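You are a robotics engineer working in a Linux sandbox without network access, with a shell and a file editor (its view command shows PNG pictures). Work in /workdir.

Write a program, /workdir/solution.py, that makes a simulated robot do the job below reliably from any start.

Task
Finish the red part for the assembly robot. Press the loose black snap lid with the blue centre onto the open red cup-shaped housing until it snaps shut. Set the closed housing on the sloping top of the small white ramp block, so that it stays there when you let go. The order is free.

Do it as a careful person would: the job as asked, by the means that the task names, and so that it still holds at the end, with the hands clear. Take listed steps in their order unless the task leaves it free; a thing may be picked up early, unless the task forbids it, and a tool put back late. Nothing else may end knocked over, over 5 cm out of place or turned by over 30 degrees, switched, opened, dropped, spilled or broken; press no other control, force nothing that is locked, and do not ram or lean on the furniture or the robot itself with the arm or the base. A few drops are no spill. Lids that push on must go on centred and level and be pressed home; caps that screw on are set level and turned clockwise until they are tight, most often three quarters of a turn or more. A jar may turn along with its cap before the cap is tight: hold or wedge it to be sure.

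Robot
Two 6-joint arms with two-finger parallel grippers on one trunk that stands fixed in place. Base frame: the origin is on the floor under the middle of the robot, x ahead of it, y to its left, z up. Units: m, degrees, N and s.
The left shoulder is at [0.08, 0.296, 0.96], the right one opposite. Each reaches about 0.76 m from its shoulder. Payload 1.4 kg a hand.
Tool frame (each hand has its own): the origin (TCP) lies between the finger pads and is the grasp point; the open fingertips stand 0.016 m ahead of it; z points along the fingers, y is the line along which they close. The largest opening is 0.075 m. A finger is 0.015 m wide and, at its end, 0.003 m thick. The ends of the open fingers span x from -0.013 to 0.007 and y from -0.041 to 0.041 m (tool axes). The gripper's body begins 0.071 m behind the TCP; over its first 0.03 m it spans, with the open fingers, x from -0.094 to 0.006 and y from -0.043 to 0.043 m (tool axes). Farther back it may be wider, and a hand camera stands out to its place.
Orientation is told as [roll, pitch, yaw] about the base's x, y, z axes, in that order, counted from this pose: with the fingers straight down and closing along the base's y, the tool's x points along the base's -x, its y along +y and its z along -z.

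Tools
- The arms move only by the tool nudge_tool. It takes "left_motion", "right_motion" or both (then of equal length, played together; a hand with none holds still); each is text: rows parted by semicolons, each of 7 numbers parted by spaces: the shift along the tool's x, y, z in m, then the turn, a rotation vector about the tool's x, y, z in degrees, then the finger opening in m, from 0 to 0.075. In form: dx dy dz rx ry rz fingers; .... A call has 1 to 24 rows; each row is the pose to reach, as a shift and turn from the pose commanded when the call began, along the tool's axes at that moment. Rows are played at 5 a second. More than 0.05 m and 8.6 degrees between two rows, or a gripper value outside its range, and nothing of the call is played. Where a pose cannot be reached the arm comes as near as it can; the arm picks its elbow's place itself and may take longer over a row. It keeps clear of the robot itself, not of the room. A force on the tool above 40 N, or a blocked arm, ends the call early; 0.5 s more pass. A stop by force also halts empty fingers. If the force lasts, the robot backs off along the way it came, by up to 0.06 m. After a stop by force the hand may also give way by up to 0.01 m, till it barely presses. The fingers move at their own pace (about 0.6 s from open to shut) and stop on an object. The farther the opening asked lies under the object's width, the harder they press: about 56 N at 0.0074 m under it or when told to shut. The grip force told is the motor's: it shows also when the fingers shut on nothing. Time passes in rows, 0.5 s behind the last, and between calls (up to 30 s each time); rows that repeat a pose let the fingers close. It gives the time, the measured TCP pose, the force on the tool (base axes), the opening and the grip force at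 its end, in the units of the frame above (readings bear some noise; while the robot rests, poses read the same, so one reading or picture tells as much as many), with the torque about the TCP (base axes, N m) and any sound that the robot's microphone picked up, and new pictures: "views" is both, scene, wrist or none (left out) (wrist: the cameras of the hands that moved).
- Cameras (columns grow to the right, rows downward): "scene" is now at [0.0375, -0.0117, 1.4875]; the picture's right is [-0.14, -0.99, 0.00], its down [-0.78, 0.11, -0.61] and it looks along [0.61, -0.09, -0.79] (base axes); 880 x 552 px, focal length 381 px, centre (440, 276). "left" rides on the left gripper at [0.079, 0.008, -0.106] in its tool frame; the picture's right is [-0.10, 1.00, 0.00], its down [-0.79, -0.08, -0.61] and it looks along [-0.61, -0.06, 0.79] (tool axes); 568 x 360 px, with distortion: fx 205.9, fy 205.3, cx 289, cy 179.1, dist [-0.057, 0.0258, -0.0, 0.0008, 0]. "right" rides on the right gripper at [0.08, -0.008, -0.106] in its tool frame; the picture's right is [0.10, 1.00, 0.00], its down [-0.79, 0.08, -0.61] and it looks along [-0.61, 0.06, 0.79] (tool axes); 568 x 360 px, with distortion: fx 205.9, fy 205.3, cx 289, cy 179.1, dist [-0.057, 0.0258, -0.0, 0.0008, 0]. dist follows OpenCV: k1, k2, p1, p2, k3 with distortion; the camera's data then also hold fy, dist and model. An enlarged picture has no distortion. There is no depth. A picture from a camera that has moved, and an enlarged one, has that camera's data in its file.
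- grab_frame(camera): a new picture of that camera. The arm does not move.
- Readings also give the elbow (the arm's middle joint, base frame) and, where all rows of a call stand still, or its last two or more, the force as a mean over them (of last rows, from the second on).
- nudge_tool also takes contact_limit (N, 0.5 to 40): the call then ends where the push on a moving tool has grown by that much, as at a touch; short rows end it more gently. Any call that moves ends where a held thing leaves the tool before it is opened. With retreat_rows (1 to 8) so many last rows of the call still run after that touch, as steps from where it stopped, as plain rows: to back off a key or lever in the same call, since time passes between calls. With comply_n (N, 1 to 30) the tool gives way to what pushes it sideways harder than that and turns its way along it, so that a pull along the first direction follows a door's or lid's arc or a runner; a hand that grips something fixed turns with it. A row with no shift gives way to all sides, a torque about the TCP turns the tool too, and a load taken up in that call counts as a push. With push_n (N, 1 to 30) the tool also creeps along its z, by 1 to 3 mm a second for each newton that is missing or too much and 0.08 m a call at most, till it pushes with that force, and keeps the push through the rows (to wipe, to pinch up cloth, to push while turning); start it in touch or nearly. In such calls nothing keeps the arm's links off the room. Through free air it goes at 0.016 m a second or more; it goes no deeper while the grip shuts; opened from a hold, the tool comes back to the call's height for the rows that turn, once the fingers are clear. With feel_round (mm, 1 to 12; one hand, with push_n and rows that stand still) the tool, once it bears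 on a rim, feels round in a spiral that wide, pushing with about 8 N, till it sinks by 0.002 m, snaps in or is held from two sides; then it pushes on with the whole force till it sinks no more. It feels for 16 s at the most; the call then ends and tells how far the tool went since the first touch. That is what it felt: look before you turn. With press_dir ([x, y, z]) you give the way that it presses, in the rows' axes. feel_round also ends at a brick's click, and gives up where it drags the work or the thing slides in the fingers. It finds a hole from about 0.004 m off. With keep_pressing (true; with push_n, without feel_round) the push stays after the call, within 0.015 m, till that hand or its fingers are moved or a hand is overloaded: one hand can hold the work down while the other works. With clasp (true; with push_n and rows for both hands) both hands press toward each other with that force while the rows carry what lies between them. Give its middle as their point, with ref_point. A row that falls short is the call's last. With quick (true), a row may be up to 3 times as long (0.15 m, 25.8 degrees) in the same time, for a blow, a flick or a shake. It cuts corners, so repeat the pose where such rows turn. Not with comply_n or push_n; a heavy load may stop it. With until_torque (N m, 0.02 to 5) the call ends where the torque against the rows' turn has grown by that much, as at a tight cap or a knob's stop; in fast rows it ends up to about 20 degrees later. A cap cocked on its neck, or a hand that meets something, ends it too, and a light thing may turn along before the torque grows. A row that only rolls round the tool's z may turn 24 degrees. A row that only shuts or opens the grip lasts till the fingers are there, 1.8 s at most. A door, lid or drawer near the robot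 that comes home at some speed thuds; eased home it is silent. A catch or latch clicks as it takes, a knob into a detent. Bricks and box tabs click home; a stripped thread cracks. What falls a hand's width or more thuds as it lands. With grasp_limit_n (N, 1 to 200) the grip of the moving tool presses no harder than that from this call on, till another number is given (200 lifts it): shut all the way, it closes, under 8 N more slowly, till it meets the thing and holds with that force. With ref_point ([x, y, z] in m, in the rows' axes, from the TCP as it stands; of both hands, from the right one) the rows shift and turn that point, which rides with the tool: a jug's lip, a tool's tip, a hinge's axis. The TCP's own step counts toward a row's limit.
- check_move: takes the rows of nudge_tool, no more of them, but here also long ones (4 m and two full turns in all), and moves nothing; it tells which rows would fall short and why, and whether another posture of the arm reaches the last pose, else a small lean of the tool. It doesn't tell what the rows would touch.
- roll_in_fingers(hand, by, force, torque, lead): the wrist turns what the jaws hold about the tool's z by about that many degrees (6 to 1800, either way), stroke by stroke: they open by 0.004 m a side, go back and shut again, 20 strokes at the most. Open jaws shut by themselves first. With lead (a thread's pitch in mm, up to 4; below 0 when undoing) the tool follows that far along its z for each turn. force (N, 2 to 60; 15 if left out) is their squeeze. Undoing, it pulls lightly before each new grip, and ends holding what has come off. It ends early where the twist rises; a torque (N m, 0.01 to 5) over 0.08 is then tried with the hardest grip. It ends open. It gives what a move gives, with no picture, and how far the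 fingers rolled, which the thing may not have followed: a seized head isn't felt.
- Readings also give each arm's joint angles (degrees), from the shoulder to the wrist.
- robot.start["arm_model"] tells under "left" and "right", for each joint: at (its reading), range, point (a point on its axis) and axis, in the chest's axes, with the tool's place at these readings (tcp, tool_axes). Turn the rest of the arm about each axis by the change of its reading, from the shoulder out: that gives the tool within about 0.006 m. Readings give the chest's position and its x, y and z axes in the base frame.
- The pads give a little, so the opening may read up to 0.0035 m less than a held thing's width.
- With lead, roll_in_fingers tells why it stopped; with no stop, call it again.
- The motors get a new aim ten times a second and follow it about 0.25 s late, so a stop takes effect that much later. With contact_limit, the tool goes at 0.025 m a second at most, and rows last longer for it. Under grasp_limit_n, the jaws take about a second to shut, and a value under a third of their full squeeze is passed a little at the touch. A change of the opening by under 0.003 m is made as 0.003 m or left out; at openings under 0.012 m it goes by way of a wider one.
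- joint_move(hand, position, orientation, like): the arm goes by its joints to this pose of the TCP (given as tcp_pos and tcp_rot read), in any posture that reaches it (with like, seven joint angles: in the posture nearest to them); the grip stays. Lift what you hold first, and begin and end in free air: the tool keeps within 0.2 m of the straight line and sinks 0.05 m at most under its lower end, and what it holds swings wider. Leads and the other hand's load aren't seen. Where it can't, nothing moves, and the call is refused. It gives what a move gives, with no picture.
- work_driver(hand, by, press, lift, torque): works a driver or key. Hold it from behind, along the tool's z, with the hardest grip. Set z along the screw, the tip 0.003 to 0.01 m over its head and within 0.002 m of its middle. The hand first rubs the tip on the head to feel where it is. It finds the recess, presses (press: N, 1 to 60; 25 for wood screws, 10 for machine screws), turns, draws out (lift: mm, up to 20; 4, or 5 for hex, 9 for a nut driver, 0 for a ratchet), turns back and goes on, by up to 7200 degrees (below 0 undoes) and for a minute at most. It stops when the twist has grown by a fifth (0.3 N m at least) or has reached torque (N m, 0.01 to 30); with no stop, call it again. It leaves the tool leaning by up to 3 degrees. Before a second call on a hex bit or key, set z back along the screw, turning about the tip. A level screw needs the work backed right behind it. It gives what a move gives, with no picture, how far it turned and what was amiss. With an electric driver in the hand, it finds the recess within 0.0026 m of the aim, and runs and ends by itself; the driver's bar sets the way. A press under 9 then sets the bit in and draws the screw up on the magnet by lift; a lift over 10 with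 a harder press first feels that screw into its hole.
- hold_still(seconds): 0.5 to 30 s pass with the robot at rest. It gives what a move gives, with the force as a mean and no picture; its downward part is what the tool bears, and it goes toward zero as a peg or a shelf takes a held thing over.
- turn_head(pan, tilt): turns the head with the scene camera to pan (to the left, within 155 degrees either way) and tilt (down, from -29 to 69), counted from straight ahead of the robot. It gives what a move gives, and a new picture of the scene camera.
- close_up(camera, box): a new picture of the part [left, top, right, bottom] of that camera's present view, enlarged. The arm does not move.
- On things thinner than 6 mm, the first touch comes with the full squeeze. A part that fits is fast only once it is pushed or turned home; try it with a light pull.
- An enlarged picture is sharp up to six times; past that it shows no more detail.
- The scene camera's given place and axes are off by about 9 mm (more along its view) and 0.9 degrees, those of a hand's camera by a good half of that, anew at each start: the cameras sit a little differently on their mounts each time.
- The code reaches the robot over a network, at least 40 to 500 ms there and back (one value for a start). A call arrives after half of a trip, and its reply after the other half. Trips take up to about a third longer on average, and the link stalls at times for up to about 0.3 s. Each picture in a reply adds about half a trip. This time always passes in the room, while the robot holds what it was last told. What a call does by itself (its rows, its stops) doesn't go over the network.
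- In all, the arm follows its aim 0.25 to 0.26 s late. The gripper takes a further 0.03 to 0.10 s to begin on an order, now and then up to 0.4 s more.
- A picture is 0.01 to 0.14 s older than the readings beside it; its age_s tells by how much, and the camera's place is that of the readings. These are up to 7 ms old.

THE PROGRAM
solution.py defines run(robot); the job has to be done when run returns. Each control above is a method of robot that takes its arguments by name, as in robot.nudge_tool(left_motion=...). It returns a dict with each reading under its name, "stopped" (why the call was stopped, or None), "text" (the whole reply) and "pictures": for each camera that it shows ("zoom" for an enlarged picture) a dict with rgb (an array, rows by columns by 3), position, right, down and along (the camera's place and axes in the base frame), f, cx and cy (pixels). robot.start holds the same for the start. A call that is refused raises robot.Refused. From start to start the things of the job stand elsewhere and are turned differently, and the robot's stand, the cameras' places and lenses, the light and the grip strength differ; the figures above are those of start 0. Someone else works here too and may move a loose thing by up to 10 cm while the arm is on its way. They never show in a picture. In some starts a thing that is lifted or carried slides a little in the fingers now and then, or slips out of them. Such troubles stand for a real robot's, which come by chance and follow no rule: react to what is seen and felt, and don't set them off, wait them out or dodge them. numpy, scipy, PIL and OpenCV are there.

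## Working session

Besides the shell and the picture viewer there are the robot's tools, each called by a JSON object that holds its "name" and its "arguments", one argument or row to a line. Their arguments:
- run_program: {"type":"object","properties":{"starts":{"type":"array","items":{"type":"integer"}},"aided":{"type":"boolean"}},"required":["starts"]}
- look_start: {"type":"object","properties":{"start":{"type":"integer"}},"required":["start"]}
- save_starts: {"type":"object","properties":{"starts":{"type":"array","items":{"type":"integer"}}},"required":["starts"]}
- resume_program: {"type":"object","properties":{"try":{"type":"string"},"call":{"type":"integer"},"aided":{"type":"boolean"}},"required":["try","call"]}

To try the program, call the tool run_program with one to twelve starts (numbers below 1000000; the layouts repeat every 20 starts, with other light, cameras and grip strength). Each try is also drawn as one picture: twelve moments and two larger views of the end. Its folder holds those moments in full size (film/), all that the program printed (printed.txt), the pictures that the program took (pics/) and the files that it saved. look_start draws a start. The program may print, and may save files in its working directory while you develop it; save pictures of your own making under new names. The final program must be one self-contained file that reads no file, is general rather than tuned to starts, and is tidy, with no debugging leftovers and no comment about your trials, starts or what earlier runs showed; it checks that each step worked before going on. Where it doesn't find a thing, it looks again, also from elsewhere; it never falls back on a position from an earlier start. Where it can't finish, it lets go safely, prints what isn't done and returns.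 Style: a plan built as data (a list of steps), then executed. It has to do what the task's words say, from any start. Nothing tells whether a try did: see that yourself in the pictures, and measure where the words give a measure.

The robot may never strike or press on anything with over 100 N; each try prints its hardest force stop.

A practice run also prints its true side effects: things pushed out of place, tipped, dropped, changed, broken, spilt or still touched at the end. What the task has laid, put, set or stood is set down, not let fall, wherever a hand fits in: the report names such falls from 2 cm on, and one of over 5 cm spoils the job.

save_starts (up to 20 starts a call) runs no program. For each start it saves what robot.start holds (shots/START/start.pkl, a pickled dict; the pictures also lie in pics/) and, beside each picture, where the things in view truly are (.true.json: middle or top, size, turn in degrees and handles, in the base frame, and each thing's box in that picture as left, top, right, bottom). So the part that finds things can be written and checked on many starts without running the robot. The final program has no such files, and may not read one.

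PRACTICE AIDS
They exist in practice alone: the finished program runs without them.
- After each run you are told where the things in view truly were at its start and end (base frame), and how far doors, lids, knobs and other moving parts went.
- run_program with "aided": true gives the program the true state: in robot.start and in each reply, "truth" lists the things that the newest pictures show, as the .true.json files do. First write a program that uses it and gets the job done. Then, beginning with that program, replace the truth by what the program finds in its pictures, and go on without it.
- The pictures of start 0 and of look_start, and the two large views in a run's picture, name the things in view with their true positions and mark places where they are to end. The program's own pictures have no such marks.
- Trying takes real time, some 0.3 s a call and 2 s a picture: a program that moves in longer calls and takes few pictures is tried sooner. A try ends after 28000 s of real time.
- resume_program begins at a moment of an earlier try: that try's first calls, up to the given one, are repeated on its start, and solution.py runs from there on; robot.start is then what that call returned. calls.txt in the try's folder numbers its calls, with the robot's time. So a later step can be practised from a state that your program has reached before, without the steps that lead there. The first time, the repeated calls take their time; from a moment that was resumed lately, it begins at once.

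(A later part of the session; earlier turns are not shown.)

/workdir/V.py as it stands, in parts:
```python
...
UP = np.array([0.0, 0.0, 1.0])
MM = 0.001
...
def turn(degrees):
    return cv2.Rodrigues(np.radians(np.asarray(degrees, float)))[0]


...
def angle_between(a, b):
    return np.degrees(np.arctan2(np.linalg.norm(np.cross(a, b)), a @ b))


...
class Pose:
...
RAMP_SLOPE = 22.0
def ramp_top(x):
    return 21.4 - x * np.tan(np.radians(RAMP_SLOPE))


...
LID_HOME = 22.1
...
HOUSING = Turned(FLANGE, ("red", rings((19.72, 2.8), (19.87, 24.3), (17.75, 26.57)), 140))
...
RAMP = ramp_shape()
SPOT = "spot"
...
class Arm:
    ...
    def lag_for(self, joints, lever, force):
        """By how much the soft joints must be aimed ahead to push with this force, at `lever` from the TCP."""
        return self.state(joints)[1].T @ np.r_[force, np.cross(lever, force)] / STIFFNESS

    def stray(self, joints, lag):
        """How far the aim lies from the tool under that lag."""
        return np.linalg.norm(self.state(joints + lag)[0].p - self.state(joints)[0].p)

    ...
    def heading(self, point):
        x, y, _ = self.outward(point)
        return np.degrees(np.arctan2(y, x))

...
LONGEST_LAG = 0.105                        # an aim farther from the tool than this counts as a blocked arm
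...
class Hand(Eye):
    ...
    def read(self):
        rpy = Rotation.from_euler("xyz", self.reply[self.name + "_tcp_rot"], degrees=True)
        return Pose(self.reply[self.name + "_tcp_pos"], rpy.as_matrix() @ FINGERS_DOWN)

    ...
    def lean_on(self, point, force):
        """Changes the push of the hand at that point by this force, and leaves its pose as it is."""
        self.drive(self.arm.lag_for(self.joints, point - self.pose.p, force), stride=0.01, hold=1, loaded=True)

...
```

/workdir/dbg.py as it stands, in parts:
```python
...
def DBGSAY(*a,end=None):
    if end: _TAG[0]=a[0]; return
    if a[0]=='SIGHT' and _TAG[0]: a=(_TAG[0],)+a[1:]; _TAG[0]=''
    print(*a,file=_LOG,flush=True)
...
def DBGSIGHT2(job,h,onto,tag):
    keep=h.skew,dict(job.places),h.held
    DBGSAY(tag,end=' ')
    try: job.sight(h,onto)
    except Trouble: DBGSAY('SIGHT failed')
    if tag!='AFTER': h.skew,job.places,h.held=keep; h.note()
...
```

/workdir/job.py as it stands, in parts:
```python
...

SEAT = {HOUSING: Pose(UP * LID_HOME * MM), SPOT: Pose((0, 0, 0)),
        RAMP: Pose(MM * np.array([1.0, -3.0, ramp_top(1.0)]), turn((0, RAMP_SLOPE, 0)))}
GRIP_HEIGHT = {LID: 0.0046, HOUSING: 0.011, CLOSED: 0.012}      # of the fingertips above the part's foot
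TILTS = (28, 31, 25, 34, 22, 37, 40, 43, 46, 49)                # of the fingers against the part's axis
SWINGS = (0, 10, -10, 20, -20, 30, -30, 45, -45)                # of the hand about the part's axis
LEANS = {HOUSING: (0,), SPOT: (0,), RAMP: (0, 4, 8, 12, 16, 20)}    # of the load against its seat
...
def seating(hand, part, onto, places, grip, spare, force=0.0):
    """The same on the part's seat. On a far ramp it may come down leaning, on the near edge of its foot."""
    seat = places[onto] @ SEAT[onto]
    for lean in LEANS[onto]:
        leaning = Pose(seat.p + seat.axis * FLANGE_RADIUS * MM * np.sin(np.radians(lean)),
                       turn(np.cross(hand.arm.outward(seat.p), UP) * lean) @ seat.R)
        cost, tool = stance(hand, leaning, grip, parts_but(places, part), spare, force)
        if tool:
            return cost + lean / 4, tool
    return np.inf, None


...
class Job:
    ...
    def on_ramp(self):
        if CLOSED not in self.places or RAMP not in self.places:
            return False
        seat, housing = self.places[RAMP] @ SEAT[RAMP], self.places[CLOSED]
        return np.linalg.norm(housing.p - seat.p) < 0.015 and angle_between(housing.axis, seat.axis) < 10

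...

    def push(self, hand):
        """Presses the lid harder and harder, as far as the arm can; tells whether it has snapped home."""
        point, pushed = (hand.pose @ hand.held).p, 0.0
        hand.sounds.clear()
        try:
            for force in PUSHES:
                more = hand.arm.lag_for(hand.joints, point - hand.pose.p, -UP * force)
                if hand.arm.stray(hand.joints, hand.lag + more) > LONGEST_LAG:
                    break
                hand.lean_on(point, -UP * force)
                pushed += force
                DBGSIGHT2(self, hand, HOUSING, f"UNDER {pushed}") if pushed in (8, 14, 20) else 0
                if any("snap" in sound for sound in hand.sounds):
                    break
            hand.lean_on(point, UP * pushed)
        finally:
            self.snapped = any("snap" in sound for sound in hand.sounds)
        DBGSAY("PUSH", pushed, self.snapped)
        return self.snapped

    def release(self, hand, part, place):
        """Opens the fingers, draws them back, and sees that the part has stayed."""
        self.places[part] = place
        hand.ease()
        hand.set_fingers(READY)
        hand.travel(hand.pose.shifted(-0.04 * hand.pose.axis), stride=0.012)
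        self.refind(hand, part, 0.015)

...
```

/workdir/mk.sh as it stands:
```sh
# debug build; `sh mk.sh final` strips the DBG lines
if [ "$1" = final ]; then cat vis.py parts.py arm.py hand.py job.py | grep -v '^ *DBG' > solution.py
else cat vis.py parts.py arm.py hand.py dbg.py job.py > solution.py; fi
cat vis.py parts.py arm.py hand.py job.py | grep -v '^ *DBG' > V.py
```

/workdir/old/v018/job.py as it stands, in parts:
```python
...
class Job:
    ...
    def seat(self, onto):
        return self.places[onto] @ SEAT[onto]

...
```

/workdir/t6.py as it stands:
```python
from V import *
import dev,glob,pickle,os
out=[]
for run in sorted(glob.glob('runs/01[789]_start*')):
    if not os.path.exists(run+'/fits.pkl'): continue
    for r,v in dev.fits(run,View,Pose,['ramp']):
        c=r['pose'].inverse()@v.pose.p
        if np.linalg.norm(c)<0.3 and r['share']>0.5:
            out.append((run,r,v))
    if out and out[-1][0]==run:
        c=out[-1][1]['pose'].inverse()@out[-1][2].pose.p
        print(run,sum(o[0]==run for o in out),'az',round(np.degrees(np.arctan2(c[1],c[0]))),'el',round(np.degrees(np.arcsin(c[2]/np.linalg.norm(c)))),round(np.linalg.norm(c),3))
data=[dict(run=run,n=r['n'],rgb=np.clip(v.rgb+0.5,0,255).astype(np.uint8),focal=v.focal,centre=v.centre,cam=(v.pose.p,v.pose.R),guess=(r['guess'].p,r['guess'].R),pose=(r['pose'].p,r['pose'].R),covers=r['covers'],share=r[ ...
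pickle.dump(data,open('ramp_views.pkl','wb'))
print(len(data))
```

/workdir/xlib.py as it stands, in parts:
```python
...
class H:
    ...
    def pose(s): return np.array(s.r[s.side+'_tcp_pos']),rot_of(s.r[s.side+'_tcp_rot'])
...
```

View /workdir/view/a.png

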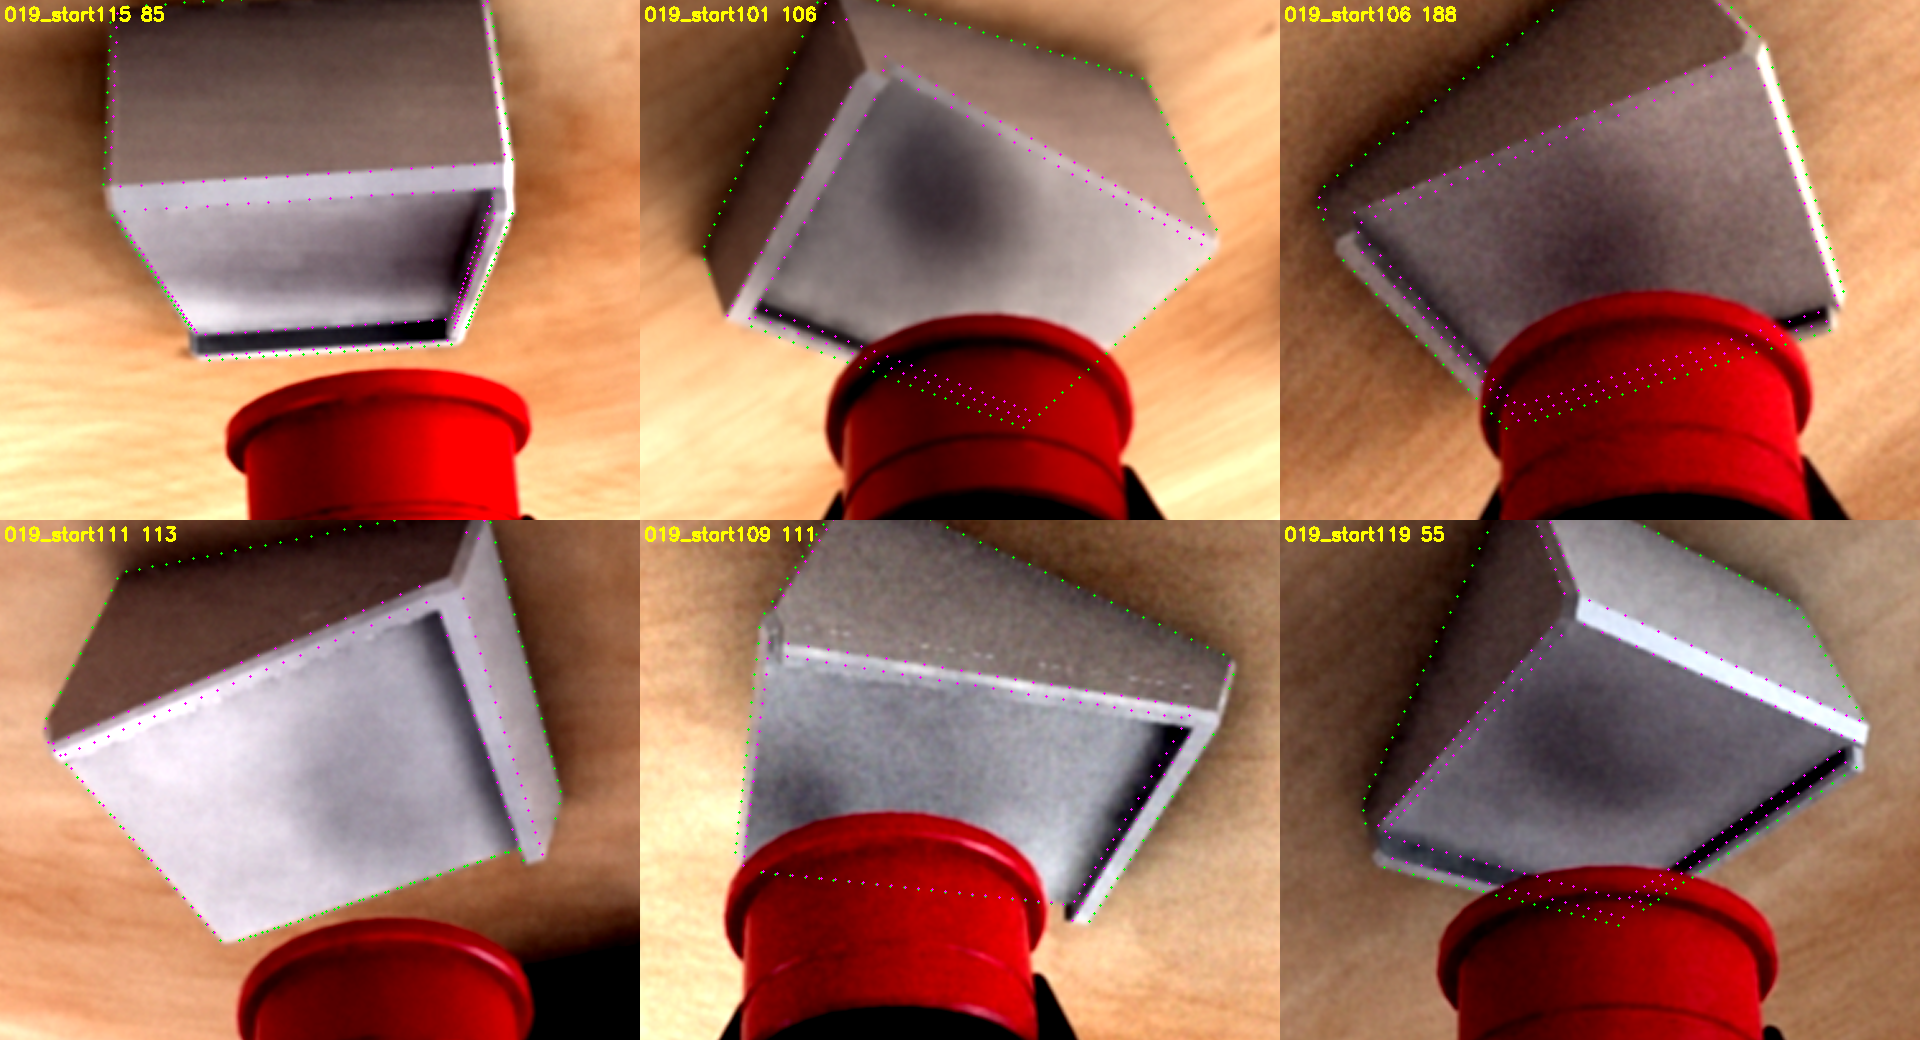

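```bash
cd /workdir; grep -h '^AFTER' runs/019_*/log.txt | cut -c1-50; python3 - <<'EOF'
p=open('job.py').read()
p=p.replace("np.array([1.0, -3.0, ramp_top(1.0)])","np.array([-5.0, -4.0, ramp_top(-5.0)])")
p=p.replace("TILTS = (28, 31, 25, 34, 22, 37, 40, 43, 46, 49)                #","TILTS = (28, 31, 25, 34, 22, 37, 40, 43, 46, 49, 53, 57)        #")
p=p.replace("""        return np.linalg.norm(housing.p - seat.p) < 0.015 and angle_between(housing.axis, seat.axis) < 10""",
"""        return np.linalg.norm(housing.p - seat.p) < 0.015 and angle_between(housing.axis, seat.axis) < 10""")
p=p.replace("SEAT = {HOUSING: Pose(UP * LID_HOME * MM), SPOT: Pose((0, 0, 0)),\n        RAMP: Pose(MM * np.array([-5.0, -4.0, ramp_top(-5.0)]), turn((0, RAMP_SLOPE, 0)))}",
"SEAT = {HOUSING: Pose(UP * LID_HOME * MM), SPOT: Pose((0, 0, 0)),\n        RAMP: Pose(MM * np.array([5.0, -4.0, ramp_top(5.0)]), turn((0, RAMP_SLOPE, 0)))}\nSHORT_OF_LIP = Pose((-0.0105, 0, 0))")
p=p.replace("""    seat = places[onto] @ SEAT[onto]
    for lean in LEANS[onto]:""","""    seat = places[onto] @ (SEAT[onto] @ SHORT_OF_LIP if onto is RAMP else SEAT[onto])
    for lean in LEANS[onto]:""")
a=p.index("    def push(self, hand):"); b=p.index("    def release(")
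p=p[:a]+'''    def push(self, hand):
        """Presses the lid harder and harder, as far as the arm can; tells whether it has snapped home."""
        point, pushed = (hand.pose @ hand.held).p, np.zeros(3)
        frame = turn(UP * hand.arm.heading(point))
        hand.sounds.clear()
        forces = [(0, 0, -8), (0, 0, -14), (0, 0, -18)]
        for a in (2, 3.5, 5):
            forces += [(0, a, -18), (0, -a, -18), (a + 1.5, 0, -18), (-a - 1.5, 0, -18)]
        forces += [(0, 0, -18), (0, 0, -22)]
        try:
            for force in forces:
                more = frame @ force - pushed
                if hand.arm.stray(hand.joints, hand.lag + hand.arm.lag_for(hand.joints, point - hand.pose.p, more)) > LONGEST_LAG:
                    DBGSAY("UNDER skip", force)
                    continue
                hand.lean_on(point, more)
                pushed += more
                DBGSIGHT2(self, hand, HOUSING, f"UNDER {force} at {(frame.T @ ((hand.pose @ hand.held).p - point) * 1000).round(1)}")
                if any("snap" in sound for sound in hand.sounds):
                    break
            hand.lean_on(point, -pushed)
        finally:
            self.snapped = any("snap" in sound for sound in hand.sounds)
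        DBGSAY("PUSH", pushed, self.snapped)
        return self.snapped

'''+p[b:]
open('job.py','w').write(p)
EOF
sh mk.sh; python3 -c "import V"
```

```text
AFTER housing rtz [ 0.44 -0.01 -0.19] ang 1.1 tip 
AFTER housing rtz [ 0.27  0.   -0.14] ang 0.8 tip 
AFTER housing rtz [ 0.6   0.03 -0.36] ang 0.9 tip 
AFTER housing rtz [ 0.35 -0.03 -0.16] ang 1.0 tip 
AFTER housing rtz [ 0.47  0.01 -0.22] ang 1.0 tip 
AFTER housing rtz [-0.17 -0.05  0.16] ang 0.6 tip 
AFTER housing rtz [ 0.44 -0.01 -0.34] ang 0.8 tip 
AFTER housing rtz [ 0.29  0.02 -0.22] ang 0.9 tip 
AFTER housing rtz [ 0.37 -0.01 -0.23] ang 1.0 tip 
AFTER housing rtz [-0.24  0.07  0.06] ang 2.1 tip 
AFTER housing rtz [ 0.06 -0.01 -0.05] ang 0.6 tip 
AFTER housing rtz [-0.19 -0.07  0.36] ang 1.2 tip 
```

{"name": "run_program", "arguments": {
  "starts": [135,137,120,139,124,123,127,129]
}}

```text
start 135: the program ran to its end; ended at 175 s after 141 calls; force stops 0; side effects: none; picture: runs/020_start135/film.png
truly, at the start (base frame, m): flanged housing middle [0.508, 0.031, 0.932], turned -104.0 degrees; steep ramp block middle [0.559, 0.201, 0.938], turned -14.0 degrees; bench scale tare button middle [0.594, -0.531, 0.939], slid to -0.0 (shut 0.0, open 0.002); card box middle [0.645, 0.438, 0.95], turned 21.0 degrees; snap lid middle [0.5, -0.081, 0.925], turned 0.0 degrees
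truly, at the end (base frame, m): flanged housing middle [0.556, 0.201, 0.951], turned -75.0 degrees; steep ramp block middle [0.547, 0.204, 0.938], turned -6.0 degrees; bench scale tare button middle [0.594, -0.531, 0.939], slid to -0.0 (shut 0.0, open 0.002); card box middle [0.645, 0.438, 0.95], turned 21.0 degrees; snap lid middle [0.561, 0.201, 0.964], turned 57.0 degrees; gauge probe middle [0.655, -0.625, 1.092], slid to -0.0 (shut 0.0, open 0.05); bench scale middle [0.68, -0.476, 0.929], turned -90.0 degrees
truly, parts that move: bench scale tare button slides from 0 (shut) to 2 (open) mm: -0 at the start, -0 to -0 on the way, -0 at the end; feed belt key slides from 0 (shut) to 3 (open) mm: -0 at the start, -0 to -0 on the way, -0 at the end; place key slides from 0 (shut) to 3 (open) mm: -0 at the start, -0 to -0 on the way, -0 at the end; gauge probe slides from 0 (shut) to 50 (open) mm: -0 at the start, -0 to -0 on the way, -0 at the end
A step failed: the housing is not where it was.
A step failed: the ramp is not where it was.
Done: the lid is snapped shut and the closed housing stands on the ramp.

start 137: the program ran to its end; ended at 172 s after 138 calls; force stops 0; side effects: none; picture: runs/020_start137/film.png
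truly, at the start (base frame, m): flanged housing middle [0.502, -0.059, 0.932], turned 82.0 degrees; steep ramp block middle [0.52, 0.049, 0.938], turned 23.0 degrees; card box middle [0.645, 0.238, 0.95], turned 21.0 degrees; bench scale tare button middle [0.594, -0.585, 0.939], slid to -0.0 (shut 0.0, open 0.002); fixture board middle [0.669, 0.474, 0.923], turned 0.0 degrees; snap lid middle [0.5, -0.135, 0.925], turned 0.0 degrees
truly, at the end (base frame, m): flanged housing middle [0.531, 0.047, 0.951], turned 90.0 degrees; steep ramp block middle [0.52, 0.049, 0.938], turned 23.0 degrees; workpiece middle [0.499, 0.71, 0.933], turned 50.0 degrees; workpiece middle [0.473, 0.746, 0.933], turned 0.0 degrees; bench scale tare button middle [0.594, -0.585, 0.939], slid to -0.0 (shut 0.0, open 0.002); small plastic case middle [0.407, 0.568, 0.662], turned 0.0 degrees; fixture board middle [0.669, 0.474, 0.923], turned 0.0 degrees; blue kit tray middle [0.665, -0.33, 0.926], turned 0.0 degrees; bench scale middle [0.68, -0.53, 0.929], turned -90.0 degrees; workpiece middle [0.665, -0.305, 0.936], turned 120.0 degrees
truly, parts that move: bench scale tare button slides from 0 (shut) to 2 (open) mm: -0 at the start, -0 to -0 on the way, -0 at the end
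Done: the lid is snapped shut and the closed housing stands on the ramp.

start 120: the program ran to its end; ended at 165 s after 128 calls; force stops 0; side effects: none; picture: runs/020_start120/film.png
truly, at the start (base frame, m): flanged housing middle [0.514, -0.045, 0.932], turned 53.0 degrees; steep ramp block middle [0.576, 0.085, 0.938], turned 52.0 degrees; snap lid middle [0.55, -0.111, 0.925], turned 0.0 degrees; card box middle [0.695, 0.288, 0.95], turned 21.0 degrees; workpiece middle [0.715, -0.281, 0.936], turned 120.0 degrees; blue kit tray middle [0.715, -0.306, 0.926], turned 0.0 degrees
truly, at the end (base frame, m): flanged housing middle [0.582, 0.092, 0.951], turned 75.0 degrees; steep ramp block middle [0.576, 0.085, 0.938], turned 52.0 degrees; bench scale tare button middle [0.644, -0.561, 0.939], slid to -0.0 (shut 0.0, open 0.002); workpiece middle [0.549, 0.76, 0.933], turned 50.0 degrees; workpiece middle [0.523, 0.796, 0.933], turned 0.0 degrees; small plastic case middle [0.457, 0.618, 0.662], turned 0.0 degrees
truly, parts that move: bench scale tare button slides from 0 (shut) to 2 (open) mm: -0 at the start, -0 to -0 on the way, -0 at the end
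Done: the lid is snapped shut and the closed housing stands on the ramp.

start 139: the program ran to its end; ended at 182 s after 147 calls; force stops 0; side effects: none; picture: runs/020_start139/film.png
truly, at the start (base frame, m): flanged housing middle [0.456, -0.086, 0.932], turned -138.0 degrees; steep ramp block middle [0.495, 0.101, 0.938], turned -64.0 degrees; card box middle [0.645, 0.338, 0.95], turned 21.0 degrees; snap lid middle [0.5, -0.187, 0.925], turned 0.0 degrees; bench scale tare button middle [0.594, -0.637, 0.939], slid to -0.0 (shut 0.0, open 0.002)
truly, at the end (base frame, m): flanged housing middle [0.499, 0.092, 0.951], turned -119.0 degrees; steep ramp block middle [0.495, 0.101, 0.938], turned -64.0 degrees; bench scale tare button middle [0.594, -0.637, 0.939], slid to -0.0 (shut 0.0, open 0.002); card box middle [0.645, 0.338, 0.95], turned 21.0 degrees; workpiece middle [0.499, 0.81, 0.933], turned 50.0 degrees; blue kit tray middle [0.665, -0.382, 0.926], turned 0.0 degrees; fixture board middle [0.669, 0.574, 0.923], turned 0.0 degrees; workpiece middle [0.665, -0.357, 0.936], turned 120.0 degrees; small plastic case middle [0.407, 0.668, 0.662], turned 0.0 degrees
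truly, parts that move: bench scale tare button slides from 0 (shut) to 2 (open) mm: -0 at the start, -0 to -0 on the way, -0 at the end; feed belt key slides from 0 (shut) to 3 (open) mm: -0 at the start, -0 to -0 on the way, -0 at the end; place key slides from 0 (shut) to 3 (open) mm: -0 at the start, -0 to -0 on the way, -0 at the end
Done: the lid is snapped shut and the closed housing stands on the ramp.

start 124: the program ran to its end; ended at 141 s after 154 calls; force stops 0; side effects: none; picture: runs/020_start124/film.png
truly, at the start (base frame, m): flanged housing middle [0.476, -0.007, 0.932], turned -179.0 degrees; steep ramp block middle [0.489, 0.139, 0.938], turned -36.0 degrees; card box middle [0.645, 0.338, 0.95], turned 21.0 degrees; bench scale tare button middle [0.594, -0.624, 0.939], slid to -0.0 (shut 0.0, open 0.002); snap lid middle [0.5, -0.174, 0.925], turned 0.0 degrees
truly, at the end (base frame, m): flanged housing middle [0.496, 0.13, 0.951], turned -162.0 degrees; steep ramp block middle [0.49, 0.138, 0.938], turned -36.0 degrees; bench scale tare button middle [0.594, -0.624, 0.939], slid to -0.0 (shut 0.0, open 0.002); snap lid middle [0.5, 0.127, 0.964], turned 36.0 degrees; card box middle [0.645, 0.338, 0.95], turned 21.0 degrees; blue kit tray middle [0.665, -0.369, 0.926], turned 0.0 degrees; workpiece middle [0.665, -0.344, 0.936], turned 120.0 degrees; workpiece middle [0.499, 0.81, 0.933], turned 50.0 degrees
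truly, parts that move: bench scale tare button slides from 0 (shut) to 2 (open) mm: -0 at the start, -0 to -0 on the way, -0 at the end; feed belt key slides from 0 (shut) to 3 (open) mm: -0 at the start, -0 to -0 on the way, -0 at the end; place key slides from 0 (shut) to 3 (open) mm: -0 at the start, -0 to -0 on the way, -0 at the end
Done: the lid is snapped shut and the closed housing stands on the ramp.

start 123: the program ran to its end; ended at 121 s after 142 calls; force stops 0; side effects: none; picture: runs/020_start123/film.png
truly, at the start (base frame, m): flanged housing middle [0.463, -0.079, 0.932], turned 124.0 degrees; steep ramp block middle [0.491, 0.164, 0.938], turned 13.0 degrees; card box middle [0.645, 0.338, 0.95], turned 21.0 degrees; bench scale tare button middle [0.594, -0.603, 0.939], slid to -0.0 (shut 0.0, open 0.002); snap lid middle [0.5, -0.153, 0.925], turned 0.0 degrees
truly, at the end (base frame, m): flanged housing middle [0.502, 0.161, 0.951], turned 143.0 degrees; steep ramp block middle [0.491, 0.164, 0.938], turned 13.0 degrees; bench scale tare button middle [0.594, -0.603, 0.939], slid to -0.0 (shut 0.0, open 0.002); snap lid middle [0.507, 0.162, 0.964], turned 31.0 degrees; card box middle [0.645, 0.338, 0.95], turned 21.0 degrees; workpiece middle [0.499, 0.81, 0.933], turned 50.0 degrees; blue kit tray middle [0.665, -0.348, 0.926], turned 0.0 degrees
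truly, parts that move: bench scale tare button slides from 0 (shut) to 2 (open) mm: -0 at the start, -0 to -0 on the way, -0 at the end; feed belt key slides from 0 (shut) to 3 (open) mm: -0 at the start, -0 to -0 on the way, -0 at the end; place key slides from 0 (shut) to 3 (open) mm: -0 at the start, -0 to -0 on the way, -0 at the end
Done: the lid is snapped shut and the closed housing stands on the ramp.

start 127: the program ran to its end; ended at 143 s after 167 calls; force stops 0; side effects: none; picture: runs/020_start127/film.png
truly, at the start (base frame, m): flanged housing middle [0.483, -0.061, 0.932], turned 68.0 degrees; steep ramp block middle [0.518, 0.089, 0.938], turned 138.0 degrees; card box middle [0.645, 0.238, 0.95], turned 21.0 degrees; bench scale tare button middle [0.594, -0.61, 0.939], slid to -0.0 (shut 0.0, open 0.002); snap lid middle [0.5, -0.16, 0.925], turned 0.0 degrees; fixture board middle [0.669, 0.474, 0.923], turned 0.0 degrees
truly, at the end (base frame, m): flanged housing middle [0.514, 0.099, 0.951], turned 80.0 degrees; steep ramp block middle [0.518, 0.089, 0.938], turned 137.0 degrees; workpiece middle [0.499, 0.71, 0.933], turned 50.0 degrees; workpiece middle [0.473, 0.746, 0.933], turned 0.0 degrees; bench scale tare button middle [0.594, -0.61, 0.939], slid to -0.0 (shut 0.0, open 0.002); small plastic case middle [0.407, 0.568, 0.662], turned 0.0 degrees; fixture board middle [0.669, 0.474, 0.923], turned 0.0 degrees; blue kit tray middle [0.665, -0.355, 0.926], turned 0.0 degrees; workpiece middle [0.665, -0.33, 0.936], turned 120.0 degrees; bench scale middle [0.68, -0.555, 0.929], turned -90.0 degrees
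truly, parts that move: bench scale tare button slides from 0 (shut) to 2 (open) mm: -0 at the start, -0 to -0 on the way, -0 at the end
Done: the lid is snapped shut and the closed housing stands on the ramp.

start 129: the program ran to its end; ended at 118 s after 103 calls; force stops 0; side effects: none; picture: runs/020_start129/film.png
truly, at the start (base frame, m): flanged housing middle [0.497, -0.052, 0.932], turned 106.0 degrees; steep ramp block middle [0.485, 0.156, 0.938], turned 56.0 degrees; card box middle [0.645, 0.338, 0.95], turned 21.0 degrees; bench scale tare button middle [0.594, -0.575, 0.939], slid to -0.0 (shut 0.0, open 0.002); snap lid middle [0.5, -0.125, 0.925], turned 0.0 degrees
truly, at the end (base frame, m): flanged housing middle [0.493, 0.162, 0.951], turned 128.0 degrees; steep ramp block middle [0.485, 0.156, 0.938], turned 56.0 degrees; bench scale tare button middle [0.594, -0.575, 0.939], slid to -0.0 (shut 0.0, open 0.002); snap lid middle [0.496, 0.167, 0.964], turned 27.0 degrees; card box middle [0.645, 0.338, 0.95], turned 21.0 degrees; workpiece middle [0.499, 0.81, 0.933], turned 50.0 degrees; fixture board middle [0.669, 0.574, 0.923], turned 0.0 degrees
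truly, parts that move: bench scale tare button slides from 0 (shut) to 2 (open) mm: -0 at the start, -0 to -0 on the way, -0 at the end; feed belt key slides from 0 (shut) to 3 (open) mm: -0 at the start, -0 to -0 on the way, -0 at the end
Done: the lid is snapped shut and the closed housing stands on the ramp.
```

```bash
cd /workdir; for d in runs/020_*; do echo == $d; grep -E '^(SIGHT housing|UNDER|PUSH|AFTER|TROUBLE)' $d/log.txt | sed -E 's/housing rtz//; s/skew.*//; s/tip in part.*g/g/' | cut -c1-100 | grep -B1 -E '^(UNDER|PUSH|AFTER)' | grep -v -- '^--' | sed 's/UNDER//' | head -24; done
```

```text
== runs/020_start120
SIGHT  [-0.21 -0.57  3.35] ang 0.6 g 28.0 
 (0, 0, -8) at [ 0.2 -0.2 -1.4]  [-0.04 -0.53  3.11] ang 0.5 g 28.0 
 (0, 0, -14) at [ 0.3 -0.8 -2.7]  [-0.02 -0.49  3.07] ang 0.8 g 27.9 
 (0, 0, -18) at [ 0.6 -1.3 -3.5]  [-0.13 -0.52  2.97] ang 1.3 g 27.8 
 (0, 2, -18) at [ 0.5  2.7 -3.6]  [-0.05 -0.48  2.95] ang 1.2 g 27.6 
 (0, -2, -18) at [ 1.3 -2.7 -3.9]  [-0.15 -0.52  2.95] ang 1.5 g 27.6 
 (3.5, 0, -18) at [ 1.7 -1.4 -3.6]  [-0.06 -0.51  2.88] ang 1.5 g 27.5 
 (-3.5, 0, -18) at [ 1.4 -1.5 -4. ]  [-0.02 -0.46  2.76] ang 1.7 g 27.5 
 (0, 3.5, -18) at [ 1.6  3.  -3.9]  [ 0.   -0.4   2.81] ang 1.7 g 27.6 
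 (0, -3.5, -18) at [ 2.5 -4.  -4. ]  [-0.1  -0.45  2.85] ang 1.9 g 27.7 
 (5.0, 0, -18) at [ 2.9 -1.7 -3.7]  [ 0.19 -0.43  2.66] ang 1.9 g 27.6 
 (-5.0, 0, -18) at [ 2.7 -2.1 -4.4]  [-0.13 -0.44  2.79] ang 2.0 g 27.7 
 (0, 5, -18) at [ 2.5  3.2 -4.1]  [ 0.01 -0.38  2.81] ang 1.9 g 27.7 
 (0, -5, -18) at [  9.3 -16.2  -4.7]  [ 0.16 -0.38  2.47] ang 4.3 g 27.9 
 (6.5, 0, -18) at [  9.8 -10.8  -4.2]  [-0.04 -0.35  2.54] ang 3.9 g 28.5 
 (-6.5, 0, -18) at [  7.8 -12.1  -5.5]  [ 0.08 -0.2   2.22] ang 4.1 g 28.3 
 (0, 0, -18) at [  9.5 -11.5  -5.1]  [ 0.19 -0.19  2.11] ang 4.1 g 28.2 
 (0, 0, -22) at [  9.5 -12.4  -6.1]  [ 0.16 -0.19  2.04] ang 4.4 g 28.1 
PUSH [  0.   0. -22.] False
SIGHT  [-0.14  0.03  1.62] ang 0.8 g 28.0 
 (0, 0, -8) at [-0.4 -0.3 -2.1]  [-0.23  0.02  1.29] ang 1.0 g 27.9 
 (0, 0, -14) at [-0.7 -0.4 -4. ]  [-0.35  0.01  0.99] ang 1.1 g 27.9 
 (0, 0, -18) at [-0.6 -0.9 -5.3]  [-0.4  -0.06  0.39] ang 0.7 g 27.8 
PUSH [  0.   0. -18.] True
== runs/020_start123
SIGHT  [-0.06  0.46  3.53] ang 0.6 g 27.5 
 (0, 0, -8) at [ 0.4  0.  -0.9]  [0.16 0.46 3.13] ang 0.7 g 27.4 
 (0, 0, -14) at [ 0.1 -0.3 -1.6]  [0.08 0.49 3.15] ang 0.9 g 27.1 
 (0, 0, -18) at [ 0.5 -0.6 -2. ]  [0.02 0.51 3.03] ang 1.4 g 26.9 
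 (0, 2, -18) at [ 0.3  2.6 -2.3]  [0.09 0.54 2.93] ang 1.4 g 26.5 
 (0, -2, -18) at [ 0.9 -1.5 -2.2]  [-0.11  0.53  3.13] ang 1.3 g 26.3 
 (3.5, 0, -18) at [ 1.5  0.5 -2.1]  [-0.    0.5   3.08] ang 1.4 g 26.2 
 (-3.5, 0, -18) at [ 0.9  0.4 -2.5]  [-0.01  0.51  2.98] ang 1.6 g 26.1 
 (0, 3.5, -18) at [ 1.4  3.4 -2.4]  [-0.17  0.51  3.06] ang 1.6 g 26.4 
 (0, -3.5, -18) at [ 2.1 -2.  -2.8]  [0.07 0.51 2.97] ang 1.6 g 26.3 
 (5.0, 0, -18) at [ 3.3  0.2 -2.4]  [-0.06  0.48  3.06] ang 1.6 g 26.3 
 (-5.0, 0, -18) at [ 2.2  0.4 -2.9]  [-0.14  0.5   3.01] ang 1.7 g 26.4 
 (0, 5, -18) at [ 6.6  8.3 -2.6]  [-0.21  0.52  2.88] ang 2.8 g 26.6 
 (0, -5, -18) at [ 7.7  1.6 -3.1]  [-0.05  0.41  2.83] ang 2.7 g 27.0 
 (6.5, 0, -18) at [11.3  4.3 -2.6]  [-0.2   0.35  2.91] ang 2.7 g 27.3 
 (-6.5, 0, -18) at [ 9.1  4.  -3.6]  [-0.04  0.35  2.8 ] ang 2.9 g 27.6 
 (0, 0, -18) at [11.1  3.8 -3.1]  [-0.25  0.33  2.97] ang 2.7 g 27.9 
 (0, 0, -22) at [11.   3.3 -3.6]  [-0.11  0.32  2.85] ang 2.7 g 28.0 
PUSH [  0.   0. -22.] False
SIGHT  [-0.27  0.23  2.95] ang 2.0 g 28.0 
 (0, 0, -8) at [-0.2 -0.7 -1.1]  [-0.08  0.27  2.76] ang 1.7 g 27.9 
 (0, 0, -14) at [-0.5 -0.7 -1.6]  [-0.22  0.24  2.86] ang 1.9 g 27.9 
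 (0, 0, -18) at [-0.6 -0.8 -2.1]  [-0.09  0.24  2.76] ang 2.0 g 27.7 
 (0, 2, -18) at [-0.7  2.4 -2.2]  [-0.01  0.25  2.76] ang 2.2 g 27.7 
== runs/020_start124
SIGHT  [0.48 0.94 3.66] ang 0.3 g 28.0 
 (0, 0, -8) at [ 1.3 -0.4 -1.4]  [0.54 0.88 3.49] ang 0.8 g 27.9 
 (0, 0, -14) at [ 3.8  0.2 -2.6]  [0.43 0.24 3.44] ang 1.2 g 27.8 
 (0, 0, -18) at [ 3.7 -0.2 -3.6]  [0.37 0.25 3.45] ang 1.2 g 27.7 
 (0, 2, -18) at [ 3.7  2.7 -3.8]  [0.44 0.24 3.37] ang 1.3 g 27.6 
 (0, -2, -18) at [ 4.1 -2.4 -3.8]  [0.41 0.26 3.36] ang 1.2 g 27.5 
 (3.5, 0, -18) at [ 4.4  0.1 -3.4]  [0.43 0.25 3.36] ang 1.4 g 27.5 
 (-3.5, 0, -18) at [ 3.9 -0.1 -3.8]  [0.37 0.26 3.4 ] ang 1.3 g 27.4 
 (0, 3.5, -18) at [ 4.4  3.4 -3.7]  [0.35 0.28 3.36] ang 1.5 g 27.3 
 (0, -3.5, -18) at [ 4.8 -3.  -3.9]  [0.42 0.26 3.32] ang 1.5 g 27.1 
 (5.0, 0, -18) at [ 5.4  0.5 -3.5]  [0.41 0.25 3.39] ang 1.4 g 27.2 
 (-5.0, 0, -18) at [ 4.6  0.2 -4.3]  [0.36 0.27 3.31] ang 1.8 g 27.2 
 (0, 5, -18) at [10.8 10.1 -3.7]  [0.39 0.24 3.2 ] ang 2.7 g 27.2 
 (0, -5, -18) at [11.3  2.2 -4.4]  [0.34 0.25 3.18] ang 3.0 g 27.2 
 (6.5, 0, -18) at [12.   4.7 -3.7]  [0.36 0.2  3.16] ang 2.9 g 27.2 
 (-6.5, 0, -18) at [10.1  4.3 -4.6]  [0.22 0.21 3.2 ] ang 3.1 g 27.2 
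 (0, 0, -18) at [11.6  4.7 -4. ]  [0.39 0.21 3.03] ang 3.3 g 27.2 
 skip (0, 0, -22)
PUSH [  0.   0. -18.] False
SIGHT  [-0.18 -0.12  1.51] ang 1.8 g 27.1 
 (0, 0, -8) at [-0.4 -1.1 -1.6]  [-0.18 -0.13  1.23] ang 1.8 g 27.0 
 (0, 0, -14) at [-0.8 -0.9 -2.7]  [-0.06 -0.14  1.05] ang 1.8 g 27.0 
 (0, 0, -18) at [-0.9 -1.2 -4.5]  [-0.33 -0.05  0.23] ang 1.6 g 26.9 
PUSH [  0.   0. -18.] True
== runs/020_start127
SIGHT  [0.78 0.71 3.31] ang 0.8 g 27.6 
 (0, 0, -8) at [ 0.3 -0.2 -2. ]  [0.8  0.68 3.13] ang 0.3 g 27.6 
 (0, 0, -14) at [ 0.1 -0.6 -3.5]  [1.11 0.73 2.93] ang 0.5 g 27.4 
 (0, 0, -18) at [ 0.5 -0.4 -5. ]  [1.   0.7  3.03] ang 0.3 g 27.3 
 (0, 2, -18) at [ 0.7  3.1 -4.6]  [1.04 0.66 2.9 ] ang 0.8 g 27.2 
 (0, -2, -18) at [ 1.1 -2.1 -4.7]  [1.   0.62 2.98] ang 0.4 g 27.1 
 (3.5, 0, -18) at [ 1.7 -0.4 -4.3]  [1.04 0.59 2.93] ang 0.7 g 27.0 
 (-3.5, 0, -18) at [ 1.3 -0.4 -4.8]  [1.05 0.55 2.9 ] ang 0.7 g 26.9 
 (0, 3.5, -18) at [ 1.5  4.2 -4.7]  [0.92 0.5  2.96] ang 0.9 g 26.8 
 (0, -3.5, -18) at [ 1.7 -2.7 -4.9]  [0.84 0.43 2.97] ang 0.8 g 26.7 
 (5.0, 0, -18) at [ 2.2 -0.6 -4.6]  [0.71 0.38 2.99] ang 1.1 g 26.8 
 (-5.0, 0, -18) at [ 1.5 -0.  -5.3]  [0.88 0.38 2.82] ang 1.2 g 26.7 
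 (0, 5, -18) at [ 2.5  4.8 -4.7]  [0.88 0.37 2.87] ang 1.1 g 26.7 
 (0, -5, -18) at [ 2.2 -3.7 -5.2]  [0.82 0.31 2.89] ang 1.0 g 26.6 
 (6.5, 0, -18) at [ 2.9 -0.1 -4.4]  [0.79 0.26 2.89] ang 1.1 g 26.6 
 (-6.5, 0, -18) at [ 1.6 -0.4 -5.4]  [0.59 0.25 2.95] ang 1.4 g 26.7 
 (0, 0, -18) at [ 2.6 -0.5 -5.1]  [0.63 0.22 2.97] ang 1.1 g 26.6 
 (0, 0, -22) at [ 2.2 -0.3 -6.8]  [0.78 0.24 2.82] ang 1.5 g 26.5 
PUSH [  0.   0. -22.] False
SIGHT  [0.52 0.1  2.88] ang 1.1 g 26.6 
 (0, 0, -8) at [ 0.1 -0.7 -2.1]  [0.37 0.08 3.02] ang 0.8 g 26.6 
 (0, 0, -14) at [-0.1 -0.1 -3.8]  [0.51 0.08 2.86] ang 1.1 g 26.5 
 (0, 0, -18) at [-0.  -0.2 -4.7]  [0.54 0.1  2.83] ang 1.3 g 26.4 
 (0, 2, -18) at [-0.   2.4 -4.8]  [0.55 0.11 2.83] ang 1.4 g 26.5 
== runs/020_start129
SIGHT  [-0.45 -0.25  3.4 ] ang 0.2 g 27.5 
 (0, 0, -8) at [-0.3 -0.1 -1.6]  [-0.27 -0.27  3.15] ang 0.1 g 27.5 
 (0, 0, -14) at [-0.4 -0.7 -2.8]  [-0.27 -0.28  3.06] ang 0.7 g 27.5 
 (0, 0, -18) at [-0.1 -1.  -3.4]  [-0.07 -0.26  2.87] ang 0.8 g 27.5 
 (0, 2, -18) at [-0.   2.6 -3.4]  [ 0.09 -0.2   2.68] ang 1.1 g 27.5 
 (0, -2, -18) at [ 0.7 -2.3 -3.5]  [-0.06 -0.22  2.88] ang 0.9 g 27.6 
 (3.5, 0, -18) at [ 1.  -1.  -3.4]  [-0.02 -0.21  2.86] ang 1.0 g 27.6 
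 (-3.5, 0, -18) at [ 0.8 -1.4 -3.9]  [ 0.06 -0.18  2.8 ] ang 1.3 g 27.6 
 (0, 3.5, -18) at [ 0.9  2.9 -3.7]  [ 0.32 -0.13  2.54] ang 1.4 g 27.7 
 (0, -3.5, -18) at [ 3.9 -5.9 -4.1]  [-0.08 -0.18  2.5 ] ang 3.5 g 27.7 
 (5.0, 0, -18) at [ 5.3 -4.1 -3.8]  [ 0.13 -0.16  2.5 ] ang 2.3 g 27.7 
 (-5.0, 0, -18) at [ 4.7 -4.5 -4.4]  [ 0.1  -0.16  2.57] ang 2.5 g 27.7 
 (0, 5, -18) at [ 4.9  0.5 -4.3]  [-0.13 -0.09  2.81] ang 2.2 g 27.7 
 (0, -5, -18) at [ 7.6 -2.7 -6.6]  [-0.2  -0.01  0.24] ang 1.1 g 27.8 
PUSH [  2.4255  -4.3723 -18.    ] True
AFTER  [-0.18 -0.05  0.3 ] ang 0.6 g 27.9 
== runs/020_start135
SIGHT  [ 0.52 -0.06  1.25] ang 1.4 g 27.8 
 (0, 0, -8) at [ 0.3  0.2 -1.4]  [ 0.28 -0.07  0.98] ang 1.3 g 27.9 
 (0, 0, -14) at [-0.1 -0.3 -2.9]  [ 0.27 -0.06  0.32] ang 1.2 g 27.7 
 (0, 0, -18) at [ 0.1 -0.1 -3.7]  [ 0.41  0.02 -0.33] ang 0.7 g 27.7 
PUSH [  0.   0. -18.] True
AFTER  [ 0.48  0.03 -0.34] ang 1.0 g 27.6 
== runs/020_start137
SIGHT  [0.48 1.05 3.42] ang 1.1 g 24.8 
 (0, 0, -8) at [ 1.3 -0.8 -2.1]  [0.38 1.05 3.23] ang 0.2 g 24.8 
 (0, 0, -14) at [ 1.5 -0.6 -4.2]  [0.55 1.05 3.12] ang 0.1 g 24.6 
 (0, 0, -18) at [ 1.9 -0.2 -5.5]  [0.59 1.05 3.01] ang 0.4 g 24.3 
 (0, 2, -18) at [ 1.9  2.8 -5.7]  [0.51 0.74 2.99] ang 0.7 g 24.0 
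 (0, -2, -18) at [ 2.  -2.7 -5.6]  [0.52 0.62 2.97] ang 0.8 g 23.8 
 (3.5, 0, -18) at [ 2.3 -0.  -5.4]  [0.44 0.56 3.  ] ang 0.9 g 23.8 
 (-3.5, 0, -18) at [ 2.   0.3 -5.6]  [0.49 0.51 2.89] ang 1.2 g 23.8 
 (0, 3.5, -18) at [ 2.4  3.7 -5.5]  [0.49 0.51 2.91] ang 1.1 g 23.9 
 (0, -3.5, -18) at [ 2.3 -3.4 -5.7]  [0.52 0.47 2.93] ang 0.9 g 23.9 
 (5.0, 0, -18) at [ 3.2  0.7 -5.2]  [0.4  0.41 3.05] ang 0.8 g 23.9 
 (-5.0, 0, -18) at [ 2.5  0.8 -5.9]  [0.58 0.41 2.87] ang 1.0 g 23.8 
 (0, 5, -18) at [ 3.2  5.1 -5.4]  [0.52 0.42 2.92] ang 1.0 g 23.9 
 (0, -5, -18) at [ 2.7 -4.4 -5.7]  [0.53 0.37 2.94] ang 1.0 g 23.9 
 (6.5, 0, -18) at [ 4.  -0.  -5.4]  [0.61 0.32 2.94] ang 0.9 g 23.9 
 (-6.5, 0, -18) at [ 2.3 -0.1 -6. ]  [0.53 0.3  2.85] ang 1.7 g 23.8 
 (0, 0, -18) at [ 3.7  0.2 -5.6]  [0.49 0.3  2.91] ang 1.7 g 23.7 
 (0, 0, -22) at [ 3.7  0.9 -7.1]  [0.53 0.31 2.86] ang 1.8 g 23.7 
PUSH [  0.   0. -22.] False
SIGHT  [ 0.16 -0.05  1.11] ang 0.4 g 23.6 
 (0, 0, -8) at [ 0.1 -1.1 -2.8]  [ 0.24 -0.07  0.87] ang 0.7 g 23.6 
 (0, 0, -14) at [ 0.2 -0.3 -5. ]  [ 0.18 -0.09  0.83] ang 0.4 g 23.6 
 (0, 0, -18) at [ 0.3 -0.6 -7.2]  [ 0.14  0.01 -0.18] ang 0.6 g 23.6 
PUSH [  0.   0. -18.] True
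== runs/020_start139
SIGHT  [0.86 0.05 3.53] ang 0.7 g 27.7 
 (0, 0, -8) at [ 1.5 -0.3 -1.1]  [0.91 0.06 3.1 ] ang 1.5 g 27.5 
 (0, 0, -14) at [ 1.5 -1.9 -1.9]  [1.08 0.05 3.  ] ang 1.1 g 27.0 
 (0, 0, -18) at [ 1.5 -2.7 -2.7]  [0.84 0.03 3.07] ang 1.4 g 26.3 
 (0, 2, -18) at [ 1.1  0.5 -2.7]  [0.88 0.03 3.01] ang 1.2 g 26.2 
 (0, -2, -18) at [ 2.  -3.9 -2.6]  [0.92 0.04 2.95] ang 1.5 g 26.0 
 (3.5, 0, -18) at [ 2.3 -2.4 -2.6]  [0.92 0.02 2.92] ang 1.7 g 25.8 
 (-3.5, 0, -18) at [ 1.8 -2.6 -3. ]  [0.9  0.01 2.93] ang 1.6 g 26.0 
 (0, 3.5, -18) at [ 1.8  1.3 -2.7]  [0.9  0.03 2.94] ang 1.6 g 26.0 
 (0, -3.5, -18) at [ 2.8 -4.2 -2.9]  [0.87 0.02 2.96] ang 1.6 g 25.9 
 (5.0, 0, -18) at [ 3.2 -1.8 -2.6]  [0.9  0.   2.95] ang 1.5 g 25.8 
 (-5.0, 0, -18) at [ 2.3 -2.4 -3.2]  [ 0.64 -0.    3.04] ang 2.4 g 25.5 
 (0, 5, -18) at [ 2.6  1.7 -2.9]  [0.8  0.03 2.98] ang 2.1 g 25.7 
 (0, -5, -18) at [ 7.8 -9.1 -3. ]  [0.6  0.04 3.18] ang 3.0 g 25.7 
 (6.5, 0, -18) at [ 8.7 -4.6 -2.8]  [ 0.64 -0.    3.11] ang 2.8 g 25.7 
 (-6.5, 0, -18) at [ 6.9 -4.6 -4. ]  [0.76 0.08 2.88] ang 3.6 g 25.5 
 (0, 0, -18) at [ 8.3 -4.3 -3.1]  [0.64 0.09 2.94] ang 3.4 g 25.4 
 (0, 0, -22) at [ 8.1 -4.7 -3.9]  [0.48 0.11 2.99] ang 3.6 g 25.4 
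PUSH [  0.   0. -22.] False
SIGHT  [0.14 0.01 1.22] ang 2.4 g 25.1 
 (0, 0, -8) at [-0.4 -0.5 -0.8]  [-0.23  0.07  1.01] ang 3.1 g 24.3 
 (0, 0, -14) at [-0.2 -0.7 -1.7]  [0.02 0.01 0.83] ang 2.3 g 25.2 
 (0, 0, -18) at [-0.5 -0.9 -2.9]  [-0.09 -0.01  0.04] ang 1.8 g 25.6 
PUSH [  0.   0. -18.] True
```

```bash
cd /workdir; grep -vE 'miss r' runs/020_start135/log.txt | awk '/STEP set_on_ramp/{f=1} f' | cut -c1-170 | head -24
```

```text
STEP set_on_ramp left closed housing ramp
AIM ramp lean 12.0
   l t137.1 at [386.2  17.9 958. ] q [40.8 13.1 99.2 32.6 89.8 -0.1] lag [ 0.   -0.57 -0.75  0.47  0.    0.  ] F [-0.6, -0.2, -3.5] w 0.0385 50.4 
   pic 58 closed housing [0.3904 0.014  0.9291] lean [-0.2 -0.2] share 0.81
   l t141.3 at [563.6 206.8 991.7] q [11.1 52.1 26.4 77.9 91.8 -0.4] lag [-0.28 -1.24  2.58 -2.05  0.32  0.3 ] F [-1.7, -0.9, -1.0] w 0.0385 50.0 
   pic 59 closed housing [0.5634 0.2077 0.9623] lean [ 4.1 11. ] share 0.8
   pic 60 ramp [0.541  0.2093 0.8862] lean [0.3 3.1] share 0.55
AIM ramp lean 8.0
   l t144.6 at [561.8 203.5 994.2] q [11.4 45.1 39.4 69.5 91.4 -0.2] lag [ 0.08  2.27  2.27  2.78 -0.98  0.51] F [-8.4, 1.8, 1.8] w 0.0385 50.2 
   l t146.2 at [547.9 204.8 968.8] q [11.3 47.4 40.  72.6 90.8 -0.5] lag [ 0.1   1.58  2.08  1.75 -0.74  0.3 ] F [-0.7, 0.6, 7.5] w 0.0385 50.2 
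   pic 61 closed housing [0.5472 0.2055 0.9395] lean [ 3.9 12.2] share 0.74
   pic 62 ramp [0.5573 0.2168 0.8863] lean [7.4 1.9] share 0.28
TROUBLE the ramp is not where it was
   l t148.7 at [549.  205.8 969. ] q [11.2 47.5 39.7 72.7 90.7 -0.6] lag [ 0.1 -0.1  0.3 -0.1  0.1  0.1] F [-7.5, 1.8, 1.7] w 0.0385 50.4 
   l t150.6 at [550.6 204.9 968.6] q [11.2 47.6 39.7 72.2 90.6 -0.7] lag [0.   1.06 0.   0.5  0.1  0.1 ] F [4.6, -0.4, 8.5] w 0.0385 50.2 
   l t151.6 at [552.2 204.2 968.5] q [11.3 47.8 39.5 72.  90.6 -0.7] lag [-0.1   1.22  0.2   0.2   0.    0.  ] F [-0.2, -0.8, 7.2] w 0.0385 50.2 
   l t152.6 at [552.2 203.9 968.6] q [11.3 47.9 39.3 72.  90.6 -0.7] lag [0.   1.48 0.2  0.   0.   0.  ] F [-3.2, 1.5, 7.1] w 0.0385 49.9 
   l t153.7 at [552.5 203.9 968.3] q [11.3 47.8 39.6 71.8 90.6 -0.7] lag [ 0.    1.93 -0.3   0.2   0.    0.  ] F [-0.3, 0.7, 8.7] w 0.0385 49.8 
   l t154.9 at [555.6 202.6 966.7] q [11.3 47.7 40.3 70.6 90.5 -0.8] lag [ 0.    2.39 -0.7   1.2   0.1   0.1 ] F [-1.5, 0.6, 8.6] w 0.0385 49.6 
   l t156.1 at [562.5 201.3 962.1] q [11.3 48.1 40.9 68.4 90.5 -0.8] lag [ 0.    2.34 -0.6   2.2   0.    0.  ] F [2.2, -1.5, 9.7] w 0.0385 49.8 
   l t157.4 at [570.  199.5 957. ] q [11.4 48.5 41.7 66.  90.5 -1. ] lag [-0.1   2.29 -0.8   2.4   0.    0.2 ] F [-1.0, 0.0, 7.9] w 0.0385 50.7 
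   l t158.9 at [571.2 199.6 956.2] q [11.3 48.7 41.4 65.9 90.4 -1.1] lag [0.1  2.44 0.3  0.1  0.1  0.1 ] F [-6.2, 0.5, 9.5] w 0.0385 49.7 
   l t159.9 at [571.5 200.  956.2] q [11.3 48.8 41.2 66.  90.4 -1.2] lag [ 0.    2.68  0.2  -0.1   0.    0.1 ] F [-5.5, 1.0, 9.1] w 0.0385 49.9 
   l t160.9 at [571.3 199.7 955.9] q [11.3 48.6 41.7 65.7 90.4 -1.2] lag [ 0.    3.22 -0.5   0.3   0.    0.  ] F [-2.1, 0.4, 10.7] w 0.0385 49.7 
```

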